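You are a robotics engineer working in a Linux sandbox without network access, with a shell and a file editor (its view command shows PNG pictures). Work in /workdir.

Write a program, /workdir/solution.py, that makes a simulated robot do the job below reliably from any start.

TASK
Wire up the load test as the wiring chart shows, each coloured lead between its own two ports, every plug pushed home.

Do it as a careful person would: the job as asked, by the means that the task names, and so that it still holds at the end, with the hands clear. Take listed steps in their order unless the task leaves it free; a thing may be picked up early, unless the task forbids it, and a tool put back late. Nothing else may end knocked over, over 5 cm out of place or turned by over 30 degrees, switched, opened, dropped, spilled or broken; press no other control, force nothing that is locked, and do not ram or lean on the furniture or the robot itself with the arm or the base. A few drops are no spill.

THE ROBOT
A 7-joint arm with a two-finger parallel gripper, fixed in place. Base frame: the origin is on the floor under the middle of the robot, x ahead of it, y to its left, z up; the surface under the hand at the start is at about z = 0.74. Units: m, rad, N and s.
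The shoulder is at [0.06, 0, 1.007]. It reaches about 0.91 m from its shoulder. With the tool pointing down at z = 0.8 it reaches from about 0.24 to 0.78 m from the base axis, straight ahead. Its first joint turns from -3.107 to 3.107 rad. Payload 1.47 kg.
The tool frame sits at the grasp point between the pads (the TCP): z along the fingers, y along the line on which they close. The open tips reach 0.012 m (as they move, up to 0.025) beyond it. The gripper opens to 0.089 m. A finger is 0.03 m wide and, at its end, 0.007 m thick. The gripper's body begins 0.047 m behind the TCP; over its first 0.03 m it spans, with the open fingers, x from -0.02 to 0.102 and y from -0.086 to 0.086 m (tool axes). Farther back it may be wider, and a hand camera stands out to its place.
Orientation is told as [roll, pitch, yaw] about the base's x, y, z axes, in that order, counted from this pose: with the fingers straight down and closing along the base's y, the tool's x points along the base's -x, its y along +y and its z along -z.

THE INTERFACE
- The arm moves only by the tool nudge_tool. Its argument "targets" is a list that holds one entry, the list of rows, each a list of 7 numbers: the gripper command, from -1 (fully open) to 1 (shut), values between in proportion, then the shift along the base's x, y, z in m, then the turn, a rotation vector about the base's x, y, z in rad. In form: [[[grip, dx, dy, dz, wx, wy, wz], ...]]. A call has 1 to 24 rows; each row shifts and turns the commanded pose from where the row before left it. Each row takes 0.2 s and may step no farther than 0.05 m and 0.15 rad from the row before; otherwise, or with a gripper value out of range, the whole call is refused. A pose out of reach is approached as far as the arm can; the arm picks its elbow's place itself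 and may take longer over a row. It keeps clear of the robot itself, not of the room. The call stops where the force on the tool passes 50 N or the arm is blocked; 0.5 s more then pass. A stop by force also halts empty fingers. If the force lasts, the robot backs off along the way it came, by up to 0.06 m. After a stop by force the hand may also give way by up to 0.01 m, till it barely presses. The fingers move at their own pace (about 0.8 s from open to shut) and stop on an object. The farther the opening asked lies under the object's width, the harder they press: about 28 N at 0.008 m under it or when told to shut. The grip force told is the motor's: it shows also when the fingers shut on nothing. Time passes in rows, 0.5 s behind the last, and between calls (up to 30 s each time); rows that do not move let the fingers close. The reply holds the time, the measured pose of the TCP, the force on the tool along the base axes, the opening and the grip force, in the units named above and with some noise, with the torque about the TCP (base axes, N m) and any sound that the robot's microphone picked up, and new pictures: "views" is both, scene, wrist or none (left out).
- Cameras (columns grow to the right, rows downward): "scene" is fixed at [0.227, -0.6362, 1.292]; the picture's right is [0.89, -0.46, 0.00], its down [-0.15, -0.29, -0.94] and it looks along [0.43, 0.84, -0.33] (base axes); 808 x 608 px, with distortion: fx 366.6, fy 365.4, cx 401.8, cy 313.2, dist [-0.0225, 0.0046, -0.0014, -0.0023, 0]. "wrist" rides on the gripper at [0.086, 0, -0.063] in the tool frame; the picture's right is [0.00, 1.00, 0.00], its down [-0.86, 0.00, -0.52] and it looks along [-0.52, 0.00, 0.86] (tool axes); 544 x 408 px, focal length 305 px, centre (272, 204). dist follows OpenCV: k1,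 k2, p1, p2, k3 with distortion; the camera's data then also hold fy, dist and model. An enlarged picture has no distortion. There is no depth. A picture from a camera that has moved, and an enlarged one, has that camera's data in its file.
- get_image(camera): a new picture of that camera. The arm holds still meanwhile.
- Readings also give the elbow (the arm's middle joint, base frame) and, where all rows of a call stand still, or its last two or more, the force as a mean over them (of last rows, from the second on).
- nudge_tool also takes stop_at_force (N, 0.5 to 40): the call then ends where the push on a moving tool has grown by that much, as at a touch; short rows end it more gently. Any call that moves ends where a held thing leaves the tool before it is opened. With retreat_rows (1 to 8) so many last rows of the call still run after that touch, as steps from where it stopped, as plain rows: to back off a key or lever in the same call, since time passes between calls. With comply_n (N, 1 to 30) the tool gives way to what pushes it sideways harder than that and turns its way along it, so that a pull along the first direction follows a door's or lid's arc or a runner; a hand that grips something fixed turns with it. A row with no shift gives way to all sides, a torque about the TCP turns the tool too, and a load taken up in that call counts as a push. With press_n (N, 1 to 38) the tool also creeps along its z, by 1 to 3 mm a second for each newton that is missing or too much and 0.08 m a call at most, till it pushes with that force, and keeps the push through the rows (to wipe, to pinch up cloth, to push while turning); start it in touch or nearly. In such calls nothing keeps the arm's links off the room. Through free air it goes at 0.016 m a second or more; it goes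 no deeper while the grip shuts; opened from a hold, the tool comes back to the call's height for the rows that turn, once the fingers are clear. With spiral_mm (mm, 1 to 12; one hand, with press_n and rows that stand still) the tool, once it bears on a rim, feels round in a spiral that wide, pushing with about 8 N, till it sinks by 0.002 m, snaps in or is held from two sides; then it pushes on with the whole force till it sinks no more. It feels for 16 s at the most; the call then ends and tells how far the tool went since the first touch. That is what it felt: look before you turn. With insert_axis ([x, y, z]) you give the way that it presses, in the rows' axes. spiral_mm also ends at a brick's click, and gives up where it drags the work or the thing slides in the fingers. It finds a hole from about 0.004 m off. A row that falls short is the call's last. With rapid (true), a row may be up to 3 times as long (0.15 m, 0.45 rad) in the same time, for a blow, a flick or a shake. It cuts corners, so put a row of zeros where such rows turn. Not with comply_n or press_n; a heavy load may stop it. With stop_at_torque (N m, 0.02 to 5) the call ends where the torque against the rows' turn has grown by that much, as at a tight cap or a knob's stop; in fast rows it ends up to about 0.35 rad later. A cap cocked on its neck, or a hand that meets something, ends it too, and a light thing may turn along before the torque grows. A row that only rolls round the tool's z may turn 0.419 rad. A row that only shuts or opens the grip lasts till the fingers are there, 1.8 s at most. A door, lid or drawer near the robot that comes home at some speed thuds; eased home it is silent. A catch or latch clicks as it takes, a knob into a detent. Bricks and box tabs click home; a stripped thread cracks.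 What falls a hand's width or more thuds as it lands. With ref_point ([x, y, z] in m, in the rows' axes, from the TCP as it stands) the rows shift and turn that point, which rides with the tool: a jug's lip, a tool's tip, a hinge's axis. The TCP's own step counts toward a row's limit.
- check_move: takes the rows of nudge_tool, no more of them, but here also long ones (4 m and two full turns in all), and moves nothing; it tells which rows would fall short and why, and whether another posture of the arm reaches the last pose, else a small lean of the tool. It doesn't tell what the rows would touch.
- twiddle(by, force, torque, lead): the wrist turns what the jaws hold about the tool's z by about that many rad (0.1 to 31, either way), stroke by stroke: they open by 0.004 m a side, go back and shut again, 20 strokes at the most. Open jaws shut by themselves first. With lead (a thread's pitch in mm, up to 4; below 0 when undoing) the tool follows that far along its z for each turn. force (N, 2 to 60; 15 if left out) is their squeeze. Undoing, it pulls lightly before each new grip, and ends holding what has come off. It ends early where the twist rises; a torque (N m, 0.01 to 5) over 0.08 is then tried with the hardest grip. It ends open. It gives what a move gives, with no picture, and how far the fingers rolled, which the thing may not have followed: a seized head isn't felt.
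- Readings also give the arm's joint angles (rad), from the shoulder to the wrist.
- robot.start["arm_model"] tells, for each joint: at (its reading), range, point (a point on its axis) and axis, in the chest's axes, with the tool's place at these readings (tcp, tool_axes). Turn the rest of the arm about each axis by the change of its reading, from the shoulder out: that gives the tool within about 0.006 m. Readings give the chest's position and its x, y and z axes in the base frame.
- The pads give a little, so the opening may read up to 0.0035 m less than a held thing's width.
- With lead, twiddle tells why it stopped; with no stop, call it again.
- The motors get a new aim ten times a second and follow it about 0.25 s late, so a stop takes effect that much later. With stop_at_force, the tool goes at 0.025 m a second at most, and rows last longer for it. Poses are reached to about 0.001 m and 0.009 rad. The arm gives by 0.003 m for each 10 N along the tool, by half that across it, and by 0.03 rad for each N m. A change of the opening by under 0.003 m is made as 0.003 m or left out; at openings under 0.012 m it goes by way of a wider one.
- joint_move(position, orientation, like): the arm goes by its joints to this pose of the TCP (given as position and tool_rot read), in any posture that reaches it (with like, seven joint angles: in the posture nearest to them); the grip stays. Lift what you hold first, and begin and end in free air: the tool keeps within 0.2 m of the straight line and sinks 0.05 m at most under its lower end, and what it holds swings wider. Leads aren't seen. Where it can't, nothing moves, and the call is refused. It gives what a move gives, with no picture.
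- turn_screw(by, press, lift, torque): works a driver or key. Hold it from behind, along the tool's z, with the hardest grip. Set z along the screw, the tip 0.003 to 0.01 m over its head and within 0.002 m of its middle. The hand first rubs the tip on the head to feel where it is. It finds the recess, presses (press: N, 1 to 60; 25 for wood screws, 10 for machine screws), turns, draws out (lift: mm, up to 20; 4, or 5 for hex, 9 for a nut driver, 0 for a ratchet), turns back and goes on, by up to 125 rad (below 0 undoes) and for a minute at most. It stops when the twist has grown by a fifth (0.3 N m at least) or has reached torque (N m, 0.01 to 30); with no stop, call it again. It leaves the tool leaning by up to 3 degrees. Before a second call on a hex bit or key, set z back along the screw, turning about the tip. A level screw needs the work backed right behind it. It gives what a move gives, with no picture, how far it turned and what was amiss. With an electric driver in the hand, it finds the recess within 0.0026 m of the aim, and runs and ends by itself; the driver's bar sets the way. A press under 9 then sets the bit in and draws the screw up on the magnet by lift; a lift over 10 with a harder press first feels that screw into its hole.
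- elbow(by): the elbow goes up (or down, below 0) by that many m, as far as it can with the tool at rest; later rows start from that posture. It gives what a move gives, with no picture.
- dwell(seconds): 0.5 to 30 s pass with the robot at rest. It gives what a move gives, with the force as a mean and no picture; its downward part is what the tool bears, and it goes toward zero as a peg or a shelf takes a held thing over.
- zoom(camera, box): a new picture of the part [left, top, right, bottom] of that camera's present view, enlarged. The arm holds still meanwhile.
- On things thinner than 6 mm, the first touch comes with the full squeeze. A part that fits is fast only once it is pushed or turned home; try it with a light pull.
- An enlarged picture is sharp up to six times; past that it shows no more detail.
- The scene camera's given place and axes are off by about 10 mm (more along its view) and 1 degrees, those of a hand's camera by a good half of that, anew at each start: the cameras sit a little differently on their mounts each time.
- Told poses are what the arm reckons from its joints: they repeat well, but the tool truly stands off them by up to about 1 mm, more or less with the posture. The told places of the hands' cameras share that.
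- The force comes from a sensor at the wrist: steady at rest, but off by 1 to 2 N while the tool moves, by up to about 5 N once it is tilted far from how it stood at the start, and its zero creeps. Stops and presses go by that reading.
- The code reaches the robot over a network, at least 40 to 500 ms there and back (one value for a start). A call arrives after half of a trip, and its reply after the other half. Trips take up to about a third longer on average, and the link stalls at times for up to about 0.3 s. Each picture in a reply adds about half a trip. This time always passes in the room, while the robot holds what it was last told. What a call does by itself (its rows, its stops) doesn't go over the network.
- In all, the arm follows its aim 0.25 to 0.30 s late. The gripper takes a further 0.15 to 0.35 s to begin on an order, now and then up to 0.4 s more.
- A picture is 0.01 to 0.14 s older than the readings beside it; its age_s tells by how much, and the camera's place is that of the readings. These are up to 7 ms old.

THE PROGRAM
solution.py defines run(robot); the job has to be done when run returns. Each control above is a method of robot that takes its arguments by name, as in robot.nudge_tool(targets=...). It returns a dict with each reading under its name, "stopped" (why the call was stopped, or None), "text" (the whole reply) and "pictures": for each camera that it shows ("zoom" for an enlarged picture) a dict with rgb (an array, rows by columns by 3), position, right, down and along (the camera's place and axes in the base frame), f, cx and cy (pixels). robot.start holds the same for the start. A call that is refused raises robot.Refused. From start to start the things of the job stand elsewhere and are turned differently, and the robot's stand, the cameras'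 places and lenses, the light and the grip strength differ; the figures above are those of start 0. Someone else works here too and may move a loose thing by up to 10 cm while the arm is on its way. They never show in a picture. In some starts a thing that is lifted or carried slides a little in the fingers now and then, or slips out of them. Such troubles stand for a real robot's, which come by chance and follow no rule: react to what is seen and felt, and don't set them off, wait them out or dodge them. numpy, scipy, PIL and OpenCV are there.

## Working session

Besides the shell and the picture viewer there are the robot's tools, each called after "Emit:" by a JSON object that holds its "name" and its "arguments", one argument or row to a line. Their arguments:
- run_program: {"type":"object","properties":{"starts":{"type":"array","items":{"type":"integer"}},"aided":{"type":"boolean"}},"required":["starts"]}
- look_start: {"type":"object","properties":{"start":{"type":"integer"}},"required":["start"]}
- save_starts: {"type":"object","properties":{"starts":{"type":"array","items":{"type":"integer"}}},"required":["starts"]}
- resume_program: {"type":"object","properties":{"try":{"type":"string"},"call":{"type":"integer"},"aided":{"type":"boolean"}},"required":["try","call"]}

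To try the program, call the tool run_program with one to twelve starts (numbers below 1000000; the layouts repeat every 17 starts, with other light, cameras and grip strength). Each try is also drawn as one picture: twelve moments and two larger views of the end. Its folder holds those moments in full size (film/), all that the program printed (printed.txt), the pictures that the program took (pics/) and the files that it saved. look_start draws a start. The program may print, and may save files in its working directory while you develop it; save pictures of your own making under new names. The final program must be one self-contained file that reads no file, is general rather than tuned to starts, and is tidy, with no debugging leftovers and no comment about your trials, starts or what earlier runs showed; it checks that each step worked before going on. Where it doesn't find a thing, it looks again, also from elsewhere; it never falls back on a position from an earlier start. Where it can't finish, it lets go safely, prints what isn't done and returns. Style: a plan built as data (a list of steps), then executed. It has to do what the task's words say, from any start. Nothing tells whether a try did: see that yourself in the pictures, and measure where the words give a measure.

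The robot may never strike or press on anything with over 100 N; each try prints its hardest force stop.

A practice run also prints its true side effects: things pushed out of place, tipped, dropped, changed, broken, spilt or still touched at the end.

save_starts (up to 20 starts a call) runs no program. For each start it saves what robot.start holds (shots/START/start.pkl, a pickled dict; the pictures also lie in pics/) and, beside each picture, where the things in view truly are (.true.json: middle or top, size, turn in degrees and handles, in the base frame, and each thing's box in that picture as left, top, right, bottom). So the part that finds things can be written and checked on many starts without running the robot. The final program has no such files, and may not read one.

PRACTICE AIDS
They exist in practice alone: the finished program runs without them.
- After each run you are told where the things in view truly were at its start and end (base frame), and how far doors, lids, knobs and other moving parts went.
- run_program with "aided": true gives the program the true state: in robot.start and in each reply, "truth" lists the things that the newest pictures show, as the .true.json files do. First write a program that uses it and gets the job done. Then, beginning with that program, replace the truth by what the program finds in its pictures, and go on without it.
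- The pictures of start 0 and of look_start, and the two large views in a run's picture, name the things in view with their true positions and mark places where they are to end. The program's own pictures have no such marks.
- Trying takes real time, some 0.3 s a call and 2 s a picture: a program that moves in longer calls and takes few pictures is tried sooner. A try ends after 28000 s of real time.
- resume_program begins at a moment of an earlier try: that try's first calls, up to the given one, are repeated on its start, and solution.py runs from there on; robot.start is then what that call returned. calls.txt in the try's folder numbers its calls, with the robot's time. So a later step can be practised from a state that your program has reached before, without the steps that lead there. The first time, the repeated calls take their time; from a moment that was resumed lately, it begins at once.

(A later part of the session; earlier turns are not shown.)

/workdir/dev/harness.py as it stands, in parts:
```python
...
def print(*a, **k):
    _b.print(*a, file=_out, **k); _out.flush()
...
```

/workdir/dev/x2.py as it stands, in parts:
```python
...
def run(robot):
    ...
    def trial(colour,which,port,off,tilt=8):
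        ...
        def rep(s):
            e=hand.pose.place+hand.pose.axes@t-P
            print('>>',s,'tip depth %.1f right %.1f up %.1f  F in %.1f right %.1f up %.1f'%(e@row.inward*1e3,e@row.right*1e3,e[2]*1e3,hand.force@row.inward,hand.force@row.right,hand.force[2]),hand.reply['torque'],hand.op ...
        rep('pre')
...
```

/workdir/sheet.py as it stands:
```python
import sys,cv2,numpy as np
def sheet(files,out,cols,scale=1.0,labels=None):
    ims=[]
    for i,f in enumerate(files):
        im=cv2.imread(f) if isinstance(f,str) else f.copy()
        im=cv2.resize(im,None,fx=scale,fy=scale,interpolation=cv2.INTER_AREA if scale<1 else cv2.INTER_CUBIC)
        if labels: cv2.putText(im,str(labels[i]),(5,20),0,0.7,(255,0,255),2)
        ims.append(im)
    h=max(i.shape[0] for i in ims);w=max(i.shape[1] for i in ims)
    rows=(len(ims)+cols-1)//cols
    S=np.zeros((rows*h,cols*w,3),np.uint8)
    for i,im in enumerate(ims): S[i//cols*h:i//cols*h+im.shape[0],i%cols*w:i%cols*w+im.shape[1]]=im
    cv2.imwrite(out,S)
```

```bash
cd /workdir; grep -E "^(>>|PLUG|row|tip|real)" runs/007_start16/out.txt | cut -c1-150 | sed 's/tip depth//; s/right/r/g'; python3 -c "
from sheet import *
import pickle
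ims=[];lab=[]
log=pickle.load(open(f'runs/007_start16/log.pkl','rb'))
for n,(t,k,r) in enumerate(log):
    if n<22: continue
    for c,p in r.get('pictures',{}).items(): ims.append(p['rgb'][::-1,::-1,::-1]); lab.append(n)
k=[i for i in range(len(ims))]
sheet(ims[:13]+ims[-11:],'v/a.png',6,0.6,lab[:13]+lab[-11:])
"
```

```text
row [0.6046011089914327, 0.4105003520040972, 0.7865082124002093] 0.0004927592297442576 mount [-0.001420825065398386, -0.0033716735389845956, -0.011957
PLUG {'name': 'red plug', 'centre': [0.484, 0.313, 0.746], 'size': [0.012, 0.012, 0.059], 'yaw': -99.0, 'tilt': 90, 'foot_top_z': [0.74, 0.752]} (0, 0
tip in tool [-0.03792832  0.          0.02675528]
>> pre  -12.1 r 0.4 up -0.2  F in -0.6 r 0.2 up -1.2 [0.02, -0.12, 0.0] 0.0124
>> near  -1.8 r -0.3 up -0.3  F in -0.4 r 0.3 up -0.7 [0.04, -0.07, 0.01] 0.0124
>> step  -0.5 r -0.5 up -0.4  F in -0.6 r -0.0 up -0.8 [-0.01, -0.1, 0.0] 0.0124
>> step  0.5 r -0.0 up -0.3  F in -0.2 r 0.3 up -0.7 [0.03, -0.04, 0.0] 0.0124
>> step  2.5 r 0.4 up -0.7  F in -0.7 r 0.4 up -1.0 [-0.01, -0.08, -0.01] 0.0124
>> step  3.7 r 0.5 up -0.8  F in -1.0 r 1.4 up -2.6 [-0.03, -0.01, -0.04] 0.0124
>> step  4.4 r 0.4 up -0.8  F in -3.1 r 2.4 up -2.1 [-0.03, 0.03, -0.08] 0.0124
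>> step  5.4 r 0.5 up -0.9  F in -4.6 r 3.4 up -1.9 [-0.05, 0.0, -0.12] 0.0124
>> step  6.1 r 0.2 up -0.9  F in -5.4 r 3.7 up -1.5 [-0.08, 0.02, -0.13] 0.0124
>> step  7.9 r 0.5 up -0.8  F in -4.6 r 3.3 up -1.9 [0.0, 0.03, -0.11] 0.0124
>> step  10.1 r 0.5 up -0.9  F in -5.0 r 3.2 up -2.3 [0.0, -0.02, -0.1] 0.0124
>> step  11.0 r 0.5 up -1.0  F in -5.5 r 3.7 up -1.8 [-0.04, 0.02, -0.13] 0.0124
>> step  11.5 r 0.6 up -1.1  F in -7.3 r 3.7 up -1.2 [-0.05, -0.01, -0.12] 0.0124
>> step  12.0 r 0.5 up -0.8  F in -9.1 r 4.9 up 0.2 [-0.07, 0.05, -0.16] 0.0124
>> step  12.4 r 0.4 up -0.8  F in -10.5 r 5.6 up 0.6 [-0.06, 0.05, -0.18] 0.0124
>> step  13.1 r 0.3 up -1.1  F in -12.4 r 5.9 up 1.3 [-0.08, 0.09, -0.19] 0.0124
>> step  14.8 r 0.2 up -1.0  F in -12.5 r 6.2 up 0.9 [-0.14, 0.08, -0.22] 0.0124
>> step  16.5 r 0.5 up -1.1  F in -12.7 r 6.6 up 0.9 [-0.1, 0.06, -0.21] 0.0124
>> step  17.4 r 0.3 up -1.0  F in -14.1 r 7.2 up 1.3 [-0.11, 0.05, -0.19] 0.0124
>> step  17.5 r 0.2 up -1.0  F in -16.0 r 7.7 up 2.3 [-0.17, 0.02, -0.19] 0.0124
>> relax  17.4 r 0.3 up -1.0  F in -12.9 r 6.2 up 1.1 [-0.11, 0.04, -0.17] 0.0124
>> open  17.5 r 0.2 up -0.8  F in -0.6 r 0.3 up -0.6 [0.03, -0.1, 0.0] 0.0244
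PLUG {'name': 'red plug', 'centre': [0.474, 0.244, 0.746], 'size': [0.012, 0.012, 0.059], 'yaw': -101.0, 'tilt': 90, 'foot_top_z': [0.739, 0.754]} (0.
tip in tool [-0.03845949  0.          0.02654292]
>> pre  -12.6 r 0.0 up -0.3  F in -0.1 r -0.0 up -0.4 [0.0, -0.02, 0.0] 0.0124
>> near  -2.0 r 0.1 up -0.6  F in -0.5 r 0.3 up -0.6 [0.04, -0.09, 0.0] 0.0124
>> step  -0.6 r 0.2 up -0.8  F in -0.7 r -0.1 up -0.9 [-0.01, -0.12, -0.01] 0.0124
>> step  0.5 r 0.7 up -0.8  F in -0.5 r 0.1 up -0.9 [0.01, -0.08, 0.0] 0.0124
>> step  2.2 r -0.3 up -0.8  F in -0.6 r -0.1 up -0.9 [0.04, -0.06, 0.01] 0.0124
>> step  2.5 r -0.5 up -0.8  F in -2.1 r -1.3 up -0.4 [0.08, -0.04, 0.06] 0.0124
>> step  4.9 r -0.7 up -1.0  F in -2.4 r -1.8 up -0.3 [0.08, -0.02, 0.07] 0.0124
>> step  5.2 r -0.5 up -0.7  F in -3.6 r -1.6 up -0.2 [0.06, -0.01, 0.06] 0.0124
>> step  6.2 r -0.8 up -0.7  F in -5.9 r -0.8 up 0.8 [0.04, 0.01, 0.03] 0.0124
>> step  6.5 r -0.8 up -0.8  F in -7.4 r -0.3 up 1.1 [0.04, -0.02, 0.02] 0.0124
>> step  9.3 r -1.0 up -0.8  F in -5.0 r -1.1 up 0.0 [0.06, -0.04, 0.04] 0.0124
>> step  10.7 r -0.8 up -0.8  F in -4.8 r -1.1 up 0.3 [0.05, -0.02, 0.05] 0.0124
>> step  11.4 r -0.8 up -1.0  F in -7.1 r -0.9 up 1.1 [0.02, -0.01, 0.03] 0.0124
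>> step  11.8 r -1.1 up -0.7  F in -9.4 r -0.7 up 2.0 [0.02, 0.03, 0.02] 0.0124
>> step  12.5 r -0.9 up -0.9  F in -11.7 r -0.0 up 3.1 [-0.03, 0.0, -0.02] 0.0124
>> step  12.9 r -0.9 up -0.9  F in -14.0 r 0.3 up 4.3 [-0.01, 0.04, -0.02] 0.0124
>> step  13.4 r -1.1 up -0.8  F in -16.3 r 1.2 up 5.5 [-0.03, 0.1, -0.05] 0.0124
>> step  13.7 r -1.1 up -0.9  F in -18.4 r 1.1 up 6.2 [-0.06, 0.1, -0.06] 0.0124
>> step  17.7 r -1.0 up -1.0  F in -13.6 r 0.9 up 3.3 [0.01, 0.03, -0.02] 0.0124
>> step  17.7 r -1.0 up -1.1  F in -14.8 r 1.1 up 4.0 [0.04, 0.0, -0.02] 0.0124
>> relax  17.7 r -1.0 up -1.1  F in -13.0 r 0.9 up 3.4 [-0.01, 0.02, -0.01] 0.0124
>> open  17.7 r -1.0 up -1.0  F in -0.8 r 0.2 up -0.5 [0.02, -0.11, 0.0] 0.0244
PLUG {'name': 'green plug', 'centre': [0.489, 0.146, 0.746], 'size': [0.012, 0.012, 0.059], 'yaw': -95.0, 'tilt': 90, 'foot_top_z': [0.74, 0.752]} (0,
tip in tool [-0.03772904  0.          0.02663043]
>> pre  -12.1 r 0.8 up 0.4  F in -0.5 r 0.1 up -0.8 [0.0, -0.08, -0.01] 0.0124
>> near  -2.8 r -0.1 up -0.4  F in -0.4 r 0.3 up -0.6 [0.04, -0.05, 0.0] 0.0124
>> step  -0.7 r -0.2 up -0.2  F in -0.2 r 0.4 up -0.9 [0.05, -0.04, 0.01] 0.0124
>> step  0.7 r -0.4 up -0.6  F in -0.5 r 0.1 up -0.8 [0.0, -0.07, -0.01] 0.0124
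>> step  1.3 r 0.3 up -0.5  F in -0.3 r -0.1 up -0.8 [-0.02, -0.05, -0.01] 0.0124
>> step  1.6 r 0.2 up -0.4  F in -3.8 r 1.1 up 1.2 [-0.02, -0.05, -0.04] 0.0124
>> step  1.7 r 0.2 up -0.4  F in -8.8 r 1.5 up 3.4 [-0.06, 0.0, -0.07] 0.0124
>> step  1.7 r 0.2 up -0.4  F in -10.7 r 1.2 up 4.0 [-0.04, 0.0, -0.06] 0.0124
>> step  1.8 r 0.3 up -0.5  F in -14.0 r 2.2 up 5.7 [-0.04, 0.02, -0.09] 0.0124
>> step  1.9 r 0.2 up -0.6  F in -17.1 r 3.0 up 6.8 [-0.08, 0.02, -0.12] 0.0124
>> step  1.9 r 0.3 up -0.8  F in -21.5 r 3.7 up 8.5 [-0.08, 0.08, -0.12] 0.0124
>> step  2.0 r 0.2 up -1.3  F in -22.8 r 3.1 up 8.7 [-0.1, 0.11, -0.11] 0.0124
>> step  2.4 r 0.1 up -2.2  F in -24.5 r 3.6 up 8.6 [-0.1, 0.15, -0.13] 0.0124
>> step  2.9 r 0.2 up -3.3  F in -25.6 r 3.3 up 7.8 [-0.03, 0.15, -0.09] 0.0124
>> step  10.5 r 0.4 up -2.5  F in -12.9 r 1.5 up 3.0 [-0.03, 0.22, -0.11] 0.0124
>> step  10.5 r 0.5 up -2.5  F in -15.0 r 2.1 up 3.2 [0.04, 0.15, -0.13] 0.0124
>> step  10.8 r 0.5 up -2.6  F in -19.6 r 2.8 up 5.3 [0.0, 0.17, -0.1] 0.0124
>> step  10.9 r 0.4 up -2.5  F in -22.6 r 3.4 up 6.7 [-0.05, 0.21, -0.12] 0.0124
>> step  11.1 r 0.5 up -2.6  F in -24.4 r 3.2 up 7.5 [-0.06, 0.23, -0.12] 0.0124
>> step  11.3 r 0.4 up -2.6  F in -27.4 r 4.0 up 8.9 [-0.06, 0.26, -0.14] 0.0124
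>> relax  11.3 r 0.4 up -2.6  F in -23.5 r 3.7 up 8.5 [-0.08, 0.38, -0.12] 0.0124
>> open  11.3 r 0.6 up -2.7  F in -0.5 r -0.2 up -0.9 [-0.04, -0.09, 0.0] 0.0244
PLUG {'name': 'green plug', 'centre': [0.483, 0.077, 0.746], 'size': [0.012, 0.012, 0.059], 'yaw': -92.0, 'tilt': 90, 'foot_top_z': [0.74, 0.753]} (0,
tip in tool [-0.03852679  0.          0.02694887]
>> pre  -12.5 r -0.1 up -0.0  F in -0.4 r 0.6 up -0.9 [0.09, -0.07, 0.0] 0.0124
>> near  -2.1 r -0.4 up -0.0  F in -0.6 r 0.3 up -0.9 [0.05, -0.1, 0.0] 0.0124
>> step  -1.1 r 0.4 up -0.1  F in -0.4 r 0.2 up -0.8 [0.02, -0.06, 0.0] 0.0124
>> step  0.4 r -0.2 up -0.2  F in -1.8 r 0.1 up -1.0 [0.01, 0.01, 0.0] 0.0124
>> step  0.4 r -0.2 up -0.5  F in -6.0 r 0.1 up 0.9 [0.02, 0.0, -0.01] 0.0124
>> step  1.2 r 0.1 up -2.5  F in -5.0 r 0.3 up -2.2 [-0.03, 0.05, -0.03] 0.0124
>> step  1.5 r 0.2 up -2.9  F in -5.6 r 0.8 up -2.4 [0.04, 0.03, -0.02] 0.0124
>> step  4.4 r 0.3 up -3.7  F in -4.0 r 0.7 up -4.8 [0.03, 0.12, -0.02] 0.0124
>> step  5.4 r 0.3 up -3.7  F in -4.9 r 0.7 up -4.0 [0.01, 0.15, -0.02] 0.0124
>> step  6.4 r 0.3 up -3.8  F in -5.8 r 0.8 up -3.7 [0.02, 0.13, -0.02] 0.0124
>> step  9.3 r 0.6 up -3.8  F in -4.0 r 0.4 up -5.1 [0.07, 0.12, 0.0] 0.0124
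>> step  10.4 r 0.4 up -3.9  F in -4.8 r 1.1 up -5.0 [0.07, 0.1, -0.01] 0.0124
>> step  10.9 r 0.5 up -3.9  F in -6.2 r 0.7 up -4.2 [0.02, 0.13, -0.03] 0.0124
>> step  11.4 r 0.4 up -3.9  F in -8.3 r 0.1 up -3.4 [0.01, 0.13, -0.01] 0.0124
>> step  12.3 r 0.5 up -3.8  F in -10.6 r 0.5 up -2.3 [0.01, 0.16, -0.02] 0.0124
>> step  12.7 r 0.5 up -3.7  F in -11.9 r 0.4 up -1.3 [-0.01, 0.18, -0.03] 0.0124
>> step  13.4 r 0.4 up -4.2  F in -13.8 r 1.1 up -0.4 [0.03, 0.17, -0.03] 0.0124
>> step  13.5 r 0.5 up -4.1  F in -17.1 r 0.6 up 1.3 [0.01, 0.14, -0.03] 0.0124
>> step  16.1 r 0.4 up -4.2  F in -14.9 r 0.9 up 0.2 [0.01, 0.08, -0.03] 0.0124
>> step  17.1 r 0.4 up -4.2  F in -16.6 r 0.9 up 0.9 [0.07, 0.04, -0.01] 0.0124
>> relax  17.2 r 0.4 up -4.1  F in -12.9 r 1.0 up -1.3 [0.08, 0.06, 0.0] 0.0124
>> open  17.3 r 0.4 up -4.0  F in -0.4 r 0.6 up -0.3 [0.08, -0.07, 0.0] 0.0244
real 293.19169187545776
```

View /workdir/v/a.png

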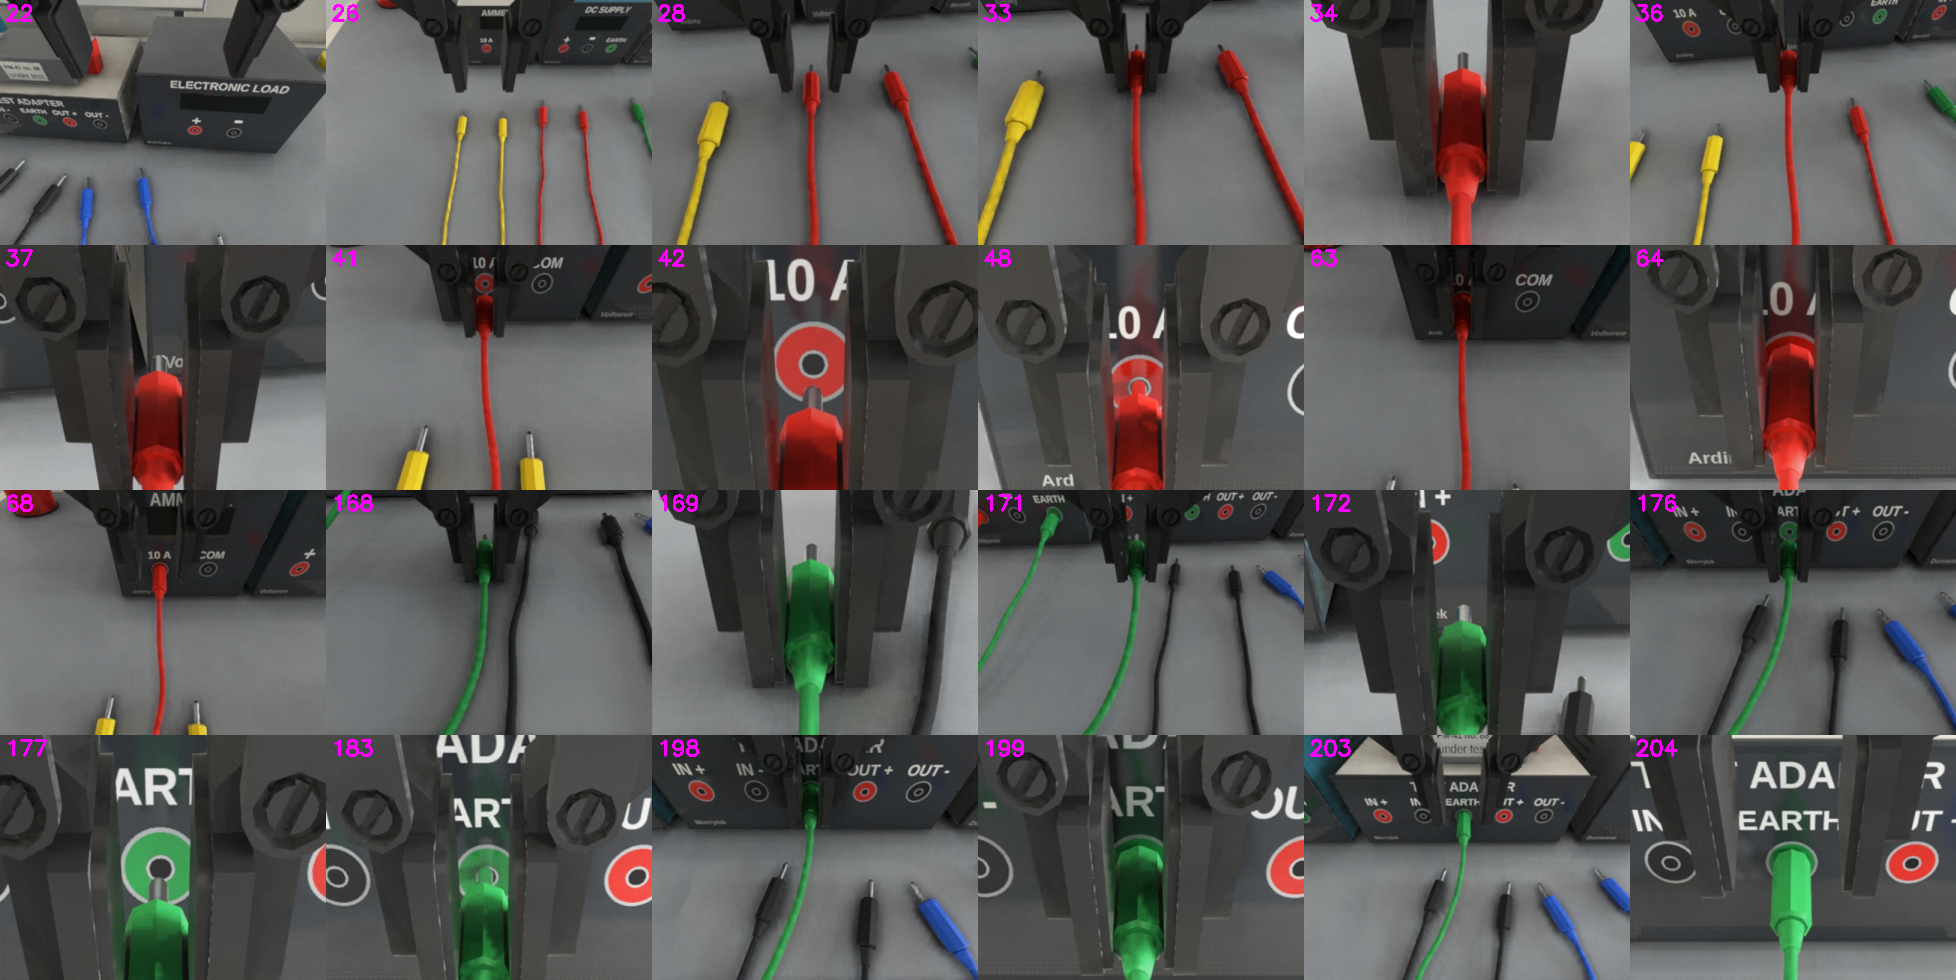

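```bash
cd /workdir; python3 -c "
import pickle,collections
log=pickle.load(open(f'runs/007_start16/log.pkl','rb'))
c=collections.Counter(k for t,a,r in log for k in r); print(c)
for n,(t,k,r) in enumerate(log):
    if n in (29,30,31,32,65,66): print(n,t,{a:b for a,b in k.items() if a!='targets'},r['position'],r['opening'],r['finger_force'],r['stopped'])
from sheet import *
import glob
f=sorted(glob.glob('runs/007_start16/film/*'))
sheet([cv2.imread(x)[200:520,250:750] for x in (f[6],f[-1])],'v/a.png',2,1.6)
"
```

```text
Counter({'stopped': 206, 'text': 206, 'truth': 206, 'pictures': 206, 'clock': 145, 'position': 145, 'tool_rot': 145, 'contact_force': 145, 'torque': 145, 'opening': 145, 'finger_force': 145, 'joint angles': 145, 'elbow': 145, 'chest position': 145, 'chest axes': 145, "joints allow a turn about the tool's z of": 141, 'mean force': 89, 'taken': 37, '2.99 times; it has an f, cx and cy of its own': 15, '3.00 times; it has an f, cx and cy of its own': 5, 'stopped in row 6': 4, '4.00 times; it has an f, cx and cy of its own': 4, 'heard': 3, 'arm_model': 1})
29 nudge_tool {'stop_at_force': 3} [0.4729, 0.315, 0.7671] 0.0239 0.2 stopped in row 6: the force on the tool changed by as much as was asked; the commanded pose now lies on the row's line, as far along as the tool got
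30 nudge_tool {} [0.4729, 0.315, 0.7671] 0.0239 0.0 None
31 nudge_tool {} [0.4729, 0.3151, 0.7672] 0.0124 28.0 None
32 nudge_tool {} [0.4729, 0.3151, 0.7672] 0.0124 28.0 None
65 nudge_tool {} [0.5809, 0.4104, 0.807] 0.0124 28.5 None
66 nudge_tool {} [0.581, 0.4105, 0.8072] 0.0244 0.1 None
```

View /workdir/v/a.png

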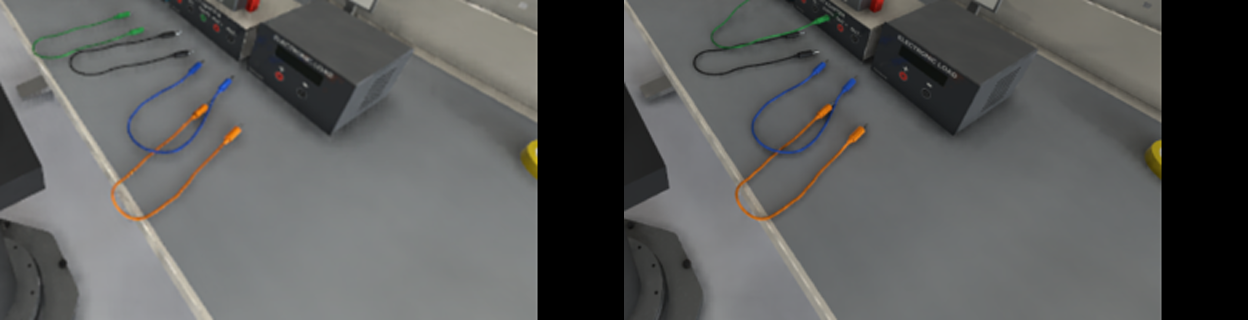

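```bash
cd /workdir; ls; ls dev runs; cat dev/p1_base.py dev/p2_hand.py
```

```text
dev
pics
runs
sheet.py
shots
solution.py
start0
v
dev:
cal006.pkl
harness.py
lib0.py
p1_base.py
p2_hand.py
p3_row.py
p4_cal.py
t1.py
t2.py
t3.py
t4.py
t5.py
x1.py
x2.py

runs:
002_start1
003_start16
004_start16
005_start0
005_start1
005_start10
005_start11
005_start2
005_start3
005_start4
005_start5
005_start6
005_start7
005_start8
005_start9
006_start0
006_start14
006_start15
006_start9
007_start16
"""Wires up the load test: reads the chart, then plugs each lead into its two ports."""
import itertools
from dataclasses import dataclass

import cv2
import numpy as np
from scipy import ndimage
from scipy.optimize import least_squares, linear_sum_assignment
from scipy.spatial.transform import Rotation

UP = np.array([0.0, 0.0, 1.0])
BENCH_Z = 0.74
SHOULDER = np.array([0.06, 0.0, 1.007])

# The instruments' ports from left to right: instrument, label, ring colour, metres along the row.
PORTS = [
    ("ammeter", "10 A", "red", 0.0), ("ammeter", "COM", "black", 0.050),
    ("supply", "+", "red", 0.145), ("supply", "-", "black", 0.190), ("supply", "EARTH", "green", 0.235),
    ("adapter", "IN +", "red", 0.321), ("adapter", "IN -", "black", 0.363), ("adapter", "EARTH", "green", 0.405),
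    ("adapter", "OUT +", "red", 0.447), ("adapter", "OUT -", "black", 0.489),
    ("load", "+", "red", 0.615), ("load", "-", "black", 0.665),
]
PORT_ALONG = np.array([port[3] for port in PORTS])
PORT_HEIGHT = 0.047


class Trouble(Exception):
    """A step did not work."""


def unit(vector):
    return vector / np.linalg.norm(vector)


def heading(angle):
    return np.array([np.cos(angle), np.sin(angle), 0.0])


def wrap(angle):
    return (angle + np.pi) % (2 * np.pi) - np.pi


def turn(vector):
    return Rotation.from_rotvec(vector).as_matrix()


def tool_axes(yaw, tilt=0.0, lean=0.0):
    """Fingers down and tilted towards `yaw`, the camera behind them; `lean` rolls the hand about that heading."""
    return turn(UP * yaw) @ turn([lean, 0, 0]) @ turn([0, -tilt, 0]) @ np.diag([-1.0, 1.0, -1.0])


def azimuth(point):
    return np.arctan2(point[1] - SHOULDER[1], point[0] - SHOULDER[0])


class View:
    """A picture of the hand camera, with the camera's place put right by `mount` (shift, then turn)."""

    def __init__(self, picture, mount):
        self.rgb = picture["rgb"].astype(np.float32)
        self.f = picture["f"]
        self.centre = np.array([picture["cx"], picture["cy"]]) - 0.5
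        self.told_place = np.array(picture["position"], float)
        self.told_axes = np.stack([picture["right"], picture["down"], picture["along"]], axis=1)
        self.remount(mount)

    def remount(self, mount):
        self.place = self.told_place + self.told_axes @ mount[:3]
        self.axes = self.told_axes @ turn(mount[3:])

    def project(self, points):
        local = (np.asarray(points) - self.place) @ self.axes
        return self.centre + self.f * local[..., :2] / np.maximum(local[..., 2:], 1e-4)

    def shows(self, points, margin=0):
        pixels = self.project(points)
        return np.all((pixels >= margin) & (pixels <= np.array(self.rgb.shape[1::-1]) - 1 - margin), axis=-1)

    def on_plane(self, pixels, point, normal=UP):
        flat = (np.asarray(pixels, float) - self.centre) / self.f
        rays = np.concatenate([flat, np.ones_like(flat[..., :1])], axis=-1) @ self.axes.T
        return self.place + rays * (((point - self.place) @ normal) / (rays @ normal))[..., None]

    def sample(self, points, image=None, outside=0):
        pixels = self.project(points).astype(np.float32)
        return cv2.remap(self.rgb if image is None else image, pixels[..., 0], pixels[..., 1], cv2.INTER_LINEAR,
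                         borderMode=cv2.BORDER_CONSTANT, borderValue=(outside,) * 3)


def grid(origin, across, down, columns, rows):
    return origin + columns[None, :, None] * across + rows[:, None, None] * down


def blur(image, sigma):
    return cv2.GaussianBlur(image, (0, 0), sigma)


def peak(score):
    """The place (column, row) of the highest score, to a fraction of a cell, and that score."""
    row, column = np.unravel_index(np.argmax(score), score.shape)
    place = np.array([column, row], float)
    if 0 < row < score.shape[0] - 1 and 0 < column < score.shape[1] - 1:
        for axis, (a, b, c) in enumerate((score[row, column - 1:column + 2], score[row - 1:row + 2, column])):
            place[axis] += 0.5 * (a - c) / min(a - 2 * b + c, -1e-9)
    return place, float(score[row, column])


@dataclass
class Row:
    """The instruments' common front: the first port's place and the heading into the panels."""
    origin: np.ndarray
    yaw: float

    @property
    def inward(self):
        return heading(self.yaw)

    @property
    def right(self):
        return heading(self.yaw - np.pi / 2)

    def point(self, along, out=0.0, up=0.0):
        return self.origin + np.multiply.outer(along, self.right) - out * self.inward + up * UP

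    def along(self, points):
        return (points - self.origin) @ self.right

    def out(self, points):
        return (self.origin - points) @ self.inward


CAMERA_PLACE = np.array([0.086, 0.0, -0.064])
CAMERA_ALONG = unit(np.array([-0.517, 0.0, 0.856]))
FULL_OPENING = 0.089
WRIST_SWING = np.radians(15)


@dataclass
class Pose:
    """A pose of the tool."""
    place: np.ndarray
    axes: np.ndarray

    def shifted(self, shift):
        return Pose(self.place + shift, self.axes)

    def at_height(self, z):
        return self.shifted(UP * (z - self.place[2]))

    @property
    def twist(self):
        """How far the tool's heading is turned from the direction in which the arm points."""
        return wrap(np.arctan2(-self.axes[1, 0], -self.axes[0, 0]) - azimuth(self.place))

    @property
    def slack(self):
        """How much farther the arm could stretch."""
        flange = self.place - 0.247 * self.axes[:, 2] - SHOULDER
        return 0.657 - np.hypot(np.hypot(*(flange @ self.axes[:, :2])) - 0.076, flange @ self.axes[:, 2])


def looking_at(target, distance, axes):
    return Pose(target - axes @ (CAMERA_PLACE + distance * CAMERA_ALONG), axes)


class Hand:
    """The robot's controls, in terms of poses and views."""

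    def __init__(self, robot):
        self.robot = robot
        self.grip = -1.0
        self.mount = np.zeros(6)
        self.note(robot.start)

    def note(self, reply):
        self.reply = reply
        self.pose = Pose(np.array(reply["position"], float),
                         Rotation.from_euler("xyz", reply["tool_rot"]).as_matrix() @ tool_axes(0.0))
        self.force = np.array(reply["contact_force"], float)
        self.opening = reply["opening"]
        self.side = 1 if reply["joint angles"][6] > 0 else -1
        return reply["stopped"]

    def rows(self, poses, step, swing=0.12):
        rows, last = [], self.pose
        for pose in poses:
            shift = pose.place - last.place
            spin = Rotation.from_matrix(pose.axes @ last.axes.T).as_rotvec()
            count = int(max(1, np.ceil(np.linalg.norm(shift) / step), np.ceil(np.linalg.norm(spin) / swing)))
            rows += [[self.grip] + (np.concatenate([shift, spin]) / count).tolist()] * count
            last = pose
        return rows

    def send(self, rows, **options):
        """Runs rows and returns why they were stopped, or None."""
        for first in range(0, len(rows), 24):
            if stopped := self.note(self.robot.nudge_tool(targets=[rows[first:first + 24]], **options)):
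                return stopped
        return None

    def move(self, *poses, step=0.04, **options):
        return self.send(self.rows(poses, step), **options)

    def rest(self, rows=1):
        self.send([[self.grip] + [0.0] * 6] * rows)

    def aim_jaws(self, opening):
        self.grip = float(np.clip(1 - 2 * opening / FULL_OPENING, -1, 1))

    def set_jaws(self, opening):
        self.aim_jaws(opening)
        self.rest()

    def reaches(self, *poses):
        return "would fall short" not in self.robot.check_move(targets=[self.rows(poses, 4.0, 3.2)])

    def side_for(self, poses):
        """The side of its range on which the last joint can follow these poses."""
        excess = {side: max(-side * pose.twist for pose in poses) for side in (-1, 1)}
        return self.side if excess[self.side] < max(WRIST_SWING, excess[-self.side]) else -self.side

    def take_posture(self, side, near):
        """Goes high over the bench and there turns the last joint to this side, with the elbow up."""
        bearing = azimuth(near)
        high = Pose(SHOULDER + 0.36 * heading(bearing), tool_axes(bearing + side * 0.45, 0.15))
        self.move(self.pose.at_height(max(self.pose.place[2], 0.97)))
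        angles = Rotation.from_matrix(high.axes @ tool_axes(0.0).T).as_euler("xyz")
        self.note(self.robot.joint_move(position=high.place.tolist(), orientation=angles.tolist(),
                                        like=[float(bearing), -0.3, 0.0, 2.2, 0.0, 1.0, side * 2.7]))

    def travel(self, pose, then=(), floor=0.0):
        """Takes the empty hand to a pose, not below `floor`, in a posture that suits the poses that follow."""
        side = self.side_for([pose, *then])
        if side != self.side:
            self.take_posture(side, pose.place)
        elif self.reply["elbow"][2] < 1.1:
            self.note(self.robot.elbow(by=0.25))
        for retry in (True, False):
            start = self.pose.at_height(max(self.pose.place[2], floor))
            self.move(start, pose.at_height(max(pose.place[2], floor)), pose)
            if np.linalg.norm(self.pose.place - pose.place) < 0.01 and (self.pose.axes * pose.axes).sum() > 2.995:
                return
            if retry:
                self.take_posture(1 if pose.twist > 0 else -1, pose.place)
        raise Trouble("the arm does not reach a pose")

    def look(self):
        return View(self.robot.get_image(camera="wrist")["pictures"]["wrist"], self.mount)

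    def zoom(self, middle, times):
        half = np.array([272, 204]) / times
        middle = np.clip(middle, half, 2 * np.array([272, 204]) - half)
        box = np.concatenate([middle - half, middle + half]).round().astype(int).tolist()
        return View(self.robot.zoom(camera="wrist", box=box)["pictures"]["zoom"], self.mount)
```

```bash
cd /workdir; cat dev/p3_row.py dev/p4_cal.py dev/x2.py dev/harness.py
```

```text
def coloured_rings(view):
    """Small red or green spots on a dark ground, as (colour, place at the height of the ports)."""
    rgb = blur(view.rgb, 1.0)
    rgb = rgb * np.median(rgb) / np.median(rgb.reshape(-1, 3), axis=0)
    red, green, blue = np.moveaxis(rgb, -1, 0)
    bright = rgb.max(axis=-1)
    circle = np.stack([np.cos(np.arange(16) * np.pi / 8), np.sin(np.arange(16) * np.pi / 8)], axis=1)
    spots = []
    for colour, excess, least in (("red", red - np.maximum(green, blue), 0.22),
                                  ("green", green - np.maximum(red, blue), 0.12)):
        _, _, stats, middles = cv2.connectedComponentsWithStats((excess > least * (bright + 25)).astype(np.uint8))
        for (_, _, width, height, area), middle in zip(stats[1:], middles[1:]):
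            place = view.on_plane(middle, UP * (BENCH_Z + PORT_HEIGHT))
            depth = (place - view.place) @ view.axes[:, 2]
            if not 0.1 < depth < 1.1 or area < 5:
                continue
            size = 0.015 * view.f / depth
            around = ndimage.map_coordinates(bright, (middle + 1.1 * size * circle).T[::-1], order=1, mode="nearest")
            if 0.35 * size < max(width, height) < 1.6 * size and np.median(around) < 0.8 * np.median(bright):
                spots.append((colour, place))
    return spots


def match_row(spots):
    """The row that most of the spots agree with, and how many of its coloured ports were seen."""
    wanted = [(port[2], port[3]) for port in PORTS if port[2] != "black"]
    if len(spots) < 2:
        return None, 0
    places = np.array([place for _, place in spots])
    alike = np.array([[colour == seen for seen, _ in spots] for colour, _ in wanted])
    alongs = np.array([along for _, along in wanted])
    best = (0.0, None, 0)
    for a, b in itertools.combinations(range(len(wanted)), 2):
        for i, j in itertools.product(np.flatnonzero(alike[a]), np.flatnonzero(alike[b])):
            span = places[j] - places[i]
            if abs(np.linalg.norm(span) / (alongs[b] - alongs[a]) - 1) > 0.08:
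                continue
            middle = (places[i] + places[j]) / 2 - unit(span) * (alongs[a] + alongs[b]) / 2
            row = Row(middle, np.arctan2(span[1], span[0]) + np.pi / 2)
            gaps = np.linalg.norm(row.point(alongs)[:, None] - places, axis=-1)
            gaps = np.where(alike, gaps, 1.0).min(axis=1)
            score = np.maximum(0, 1 - (gaps / 0.03) ** 2).sum()
            if score > best[0] and row.out(SHOULDER) > 0.3:
                best = (score, row, int((gaps < 0.025).sum()))
    return best[1:]


def find_row(hand):
    """Looks round until the whole row of ports has been seen."""
    spots, row, count = [], None, 0
    for radius, height in ((0.30, 1.08), (0.36, 1.02)):
        for bearing in np.radians([20, 55, -15, 90, -50]):
            place = SHOULDER + radius * heading(bearing - hand.side * 0.26)
            hand.travel(Pose(place, tool_axes(bearing, 0.6)).at_height(height))
            spots += coloured_rings(hand.look())
            row, count = match_row(spots)
            if count == 7:
                return row
    if count < 5:
        raise Trouble("the instruments were not found")
    return row


RING_RADII = (0.0028, 0.009)


def find_ring(view, row, guess, search):
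    """The pixel of the middle of the port's two white rings within `search` of the guess, and the match."""
    cell = 0.00025
    steps = np.arange(-int((search + 0.012) / cell), int((search + 0.012) / cell) + 1) * cell
    patch = view.sample(grid(guess, row.right, -UP, steps, steps)).min(axis=-1)
    inner = np.arange(-48, 49) * cell
    radius = np.hypot(inner[:, None], inner)
    width = np.hypot(0.0004, 1.0 * np.linalg.norm(guess - view.place) / view.f)
    rings = sum(np.exp(-0.5 * ((radius - ring) / width) ** 2) for ring in RING_RADII).astype(np.float32)
    (column, line), match = peak(cv2.matchTemplate(patch, rings, cv2.TM_CCOEFF_NORMED))
    found = guess + (steps[48] + column * cell) * row.right - (steps[48] + line * cell) * UP
    return view.project(found), match


def fit_row(views, sightings, row, mount):
    """The row and the camera's mount that explain the sightings (view, port, pixel), and each one's miss in mm."""
    def misses(x):
        ports = Row(x[6:9], x[9]).point(PORT_ALONG)
        for view in views:
            view.remount(x[:6])
        return np.array([(view.project(ports[port]) - pixel) * np.linalg.norm(ports[port] - view.place) / view.f
                         for view, port, pixel in sightings]) * 1000

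    def residuals(x):
        return np.concatenate([misses(x).ravel(), x[:3] / 0.03, x[3:6] / 0.05])

    x = least_squares(residuals, np.r_[mount, row.origin, row.yaw], loss="soft_l1", f_scale=0.4, x_scale=0.001).x
    return Row(x[6:9], x[9]), x[:6], np.linalg.norm(misses(x), axis=1)


def solve_row(views, row, mount):
    """Fits first to the coloured spots, then to the white rings; gives the row, the mount and the good sightings."""
    ports = row.point(PORT_ALONG)
    sightings = [(view, port, view.project(place))
                 for view in views for colour, place in coloured_rings(view) for port in range(len(PORTS))
                 if PORTS[port][2] == colour and np.linalg.norm(place - ports[port]) < 0.05]
    for search in (0.005, 0.002, None):
        if len(sightings) < 10:
            return row, mount, 0
        row, mount, misses = fit_row(views, sightings, row, mount)
        if search is None:
            return row, mount, int((misses < 0.8).sum())
        sightings = []
        for view, (port, place) in itertools.product(views, enumerate(row.point(PORT_ALONG))):
            if view.shows(place, 12) and np.linalg.norm(place - view.place) < 0.45:
                pixel, match = find_ring(view, row, place, search)
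                if match > 0.55:
                    sightings.append((view, port, pixel))


def calibrate(hand, row):
    """Views the ports from several sides to learn where the row stands and how the camera sits."""
    def stations(distance):
        left = [(0.08, -5, 12, 0), (0.12, -5, 40, -22), (0.22, -28, 18, 22)]
        right = [(0.45, 28, 18, -22), (0.55, 5, 40, 22), (0.58, 5, 12, 0)]
        for along, yaw, tilt, lean in (left + right)[::-hand.side]:
            axes = tool_axes(row.yaw + np.radians(yaw), np.radians(tilt), np.radians(lean))
            yield looking_at(row.point(along), distance, axes)

    views = []
    for distance in (0.24, 0.28):
        for pose in list(stations(distance)):
            try:
                hand.travel(pose)
                views.append(hand.look())
            except Trouble:
                continue
        found, mount, good = solve_row(views, row, hand.mount)
        if good >= 22 and len(views) >= 5:
            hand.mount = mount
            return found
    raise Trouble("the ports could not be measured")


r=np.radians
TIP=np.array([0,0,.025])
def run(robot):
    hand=Hand(robot)
    hand.take_posture(hand.side,np.array([.4,.15,1]))
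    row=calibrate(hand,find_row(hand))
    print('row',row.origin.tolist(),row.yaw,'mount',hand.mount.tolist())
    def trial(colour,which,port,off,tilt=8):
        hand.aim_jaws(.024)
        hand.travel(looking_at(row.point(PORT_ALONG[port],.13,-.04),.3,tool_axes(row.yaw,0)),floor=.87)
        pl=sorted([t for t in robot.get_image(camera='wrist')['truth'] if t['name']==colour+' plug'],key=lambda t:row.along(np.array(t['centre'])))[which]
        print('PLUG',pl,off)
        yaw=r(pl['yaw']+90); c=np.array(pl['centre']); front=c+.013*heading(yaw)
        ax=tool_axes(yaw,r(tilt)); tipc=front-.021*heading(yaw); tipc[2]=.74+.015*np.sin(r(tilt))
        g=Pose(tipc-ax@TIP,ax)
        ax2=tool_axes(row.yaw,r(tilt))
        hand.travel(g.shifted(UP*.02),then=[Pose(row.point(PORT_ALONG[port]),ax2)],floor=.85)
        hand.look()
        hand.move(g.shifted(-UP*.003),step=.004,stop_at_force=3)
        hand.move(hand.pose.shifted(UP*.0005))
        hand.set_jaws(0); hand.rest(2)
        held=hand.pose; v=hand.look(); hand.zoom(v.project(c),3)
        tip=front+.017*heading(yaw); tip[2]=.746
        t=held.axes.T@(tip-held.place); t[1]=0; print('tip in tool',t)
        hand.move(held.shifted(UP*.06),step=.02)
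        v=hand.look(); hand.zoom(v.project(hand.pose.place+hand.pose.axes@t*.6),3)
        P=row.point(PORT_ALONG[port]+off[0],0,off[1])
        at=lambda out: Pose(P-out*row.inward-ax2@t,ax2)
        hand.move(at(.03).shifted(UP*.02),at(.012),step=.02)
        hand.move(at(.012)); hand.rest(2)
        v=hand.look(); hand.zoom(v.project(P),4)
        def rep(s):
            e=hand.pose.place+hand.pose.axes@t-P
            print('>>',s,'tip depth %.1f right %.1f up %.1f  F in %.1f right %.1f up %.1f'%(e@row.inward*1e3,e@row.right*1e3,e[2]*1e3,hand.force@row.inward,hand.force@row.right,hand.force[2]),hand.reply['torque'],hand.opening)
        rep('pre')
        hand.move(at(.002),step=.003); rep('near')
        for i in range(18):
            hand.send([[hand.grip]+(row.inward*.0015).tolist()+[0,0,0]]+[[hand.grip]+[0]*6]*2); rep('step')
            if hand.force@row.inward<-40: break
            if i==3: hand.zoom(v.project(P),3)
        v=hand.look(); hand.zoom(v.project(P),3)
        hand.move(hand.pose.shifted(-row.inward*.002)); rep('relax')
        hand.set_jaws(.024); rep('open')
        hand.move(hand.pose.shifted(UP*.04-row.inward*.03),step=.02)
        v=hand.look(); hand.zoom(v.project(P),3)
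    trial('red',0,0,(0,0))
    trial('red',1,2,(.0015,0))
    trial('green',0,4,(0,-.0015))
    trial('green',1,7,(0,.003))
    hand.move(hand.pose.shifted(UP*.1))


import pickle as _pickle, builtins as _b, traceback as _tb, time as _time
LOG = []
_out = open('out.txt', 'w')
def print(*a, **k):
    _b.print(*a, file=_out, **k); _out.flush()
class Recorder:
    def __init__(s, robot):
        s._r = robot; s.start = robot.start; s.Refused = robot.Refused; s.n = 0
        LOG.append(('start', {}, robot.start))
    def __getattr__(s, name):
        def call(**k):
            r = getattr(s._r, name)(**k); s.n += 1
            LOG.append((name, k, r))
            if 'position' in r and name != 'get_image':
                o = {a: b for a, b in k.items() if a != 'targets'}
                d = np.round(np.sum(k['targets'][0], 0)[1:4] * 1000, 1) if 'targets' in k else ''
                print(f'   [{len(LOG)-1}] t={r["clock"]} {name[:5]} {d} {o or ""} -> {r["position"]} {r["tool_rot"]} F{r["contact_force"]} o{r["opening"]} g{r["finger_force"]} q7={r["joint angles"][6]} ez={r["elbow"][2]} {r["stopped"] or ""}', *[l for l in r['text'].split('\n') if l.split(':')[0] not in ('clock','position','tool_rot','contact_force','torque','opening','finger_force','joint angles','elbow','chest position','chest axes') and not l.startswith('joints allow') and l != r['stopped']])
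            else:
                print(f'   [{len(LOG)-1}] {name}', k.get('box', ''), r['text'][:200] if name == 'check_move' else '')
            return r
        return call
_run = run
def run(robot):
    t = _time.time()
    try:
        _run(Recorder(robot))
    except Exception:
        print(_tb.format_exc()); _b.print('CRASH', _tb.format_exc()[-300:])
    finally:
        print('real', _time.time() - t)
        _pickle.dump(LOG, open('log.pkl', 'wb'))
```

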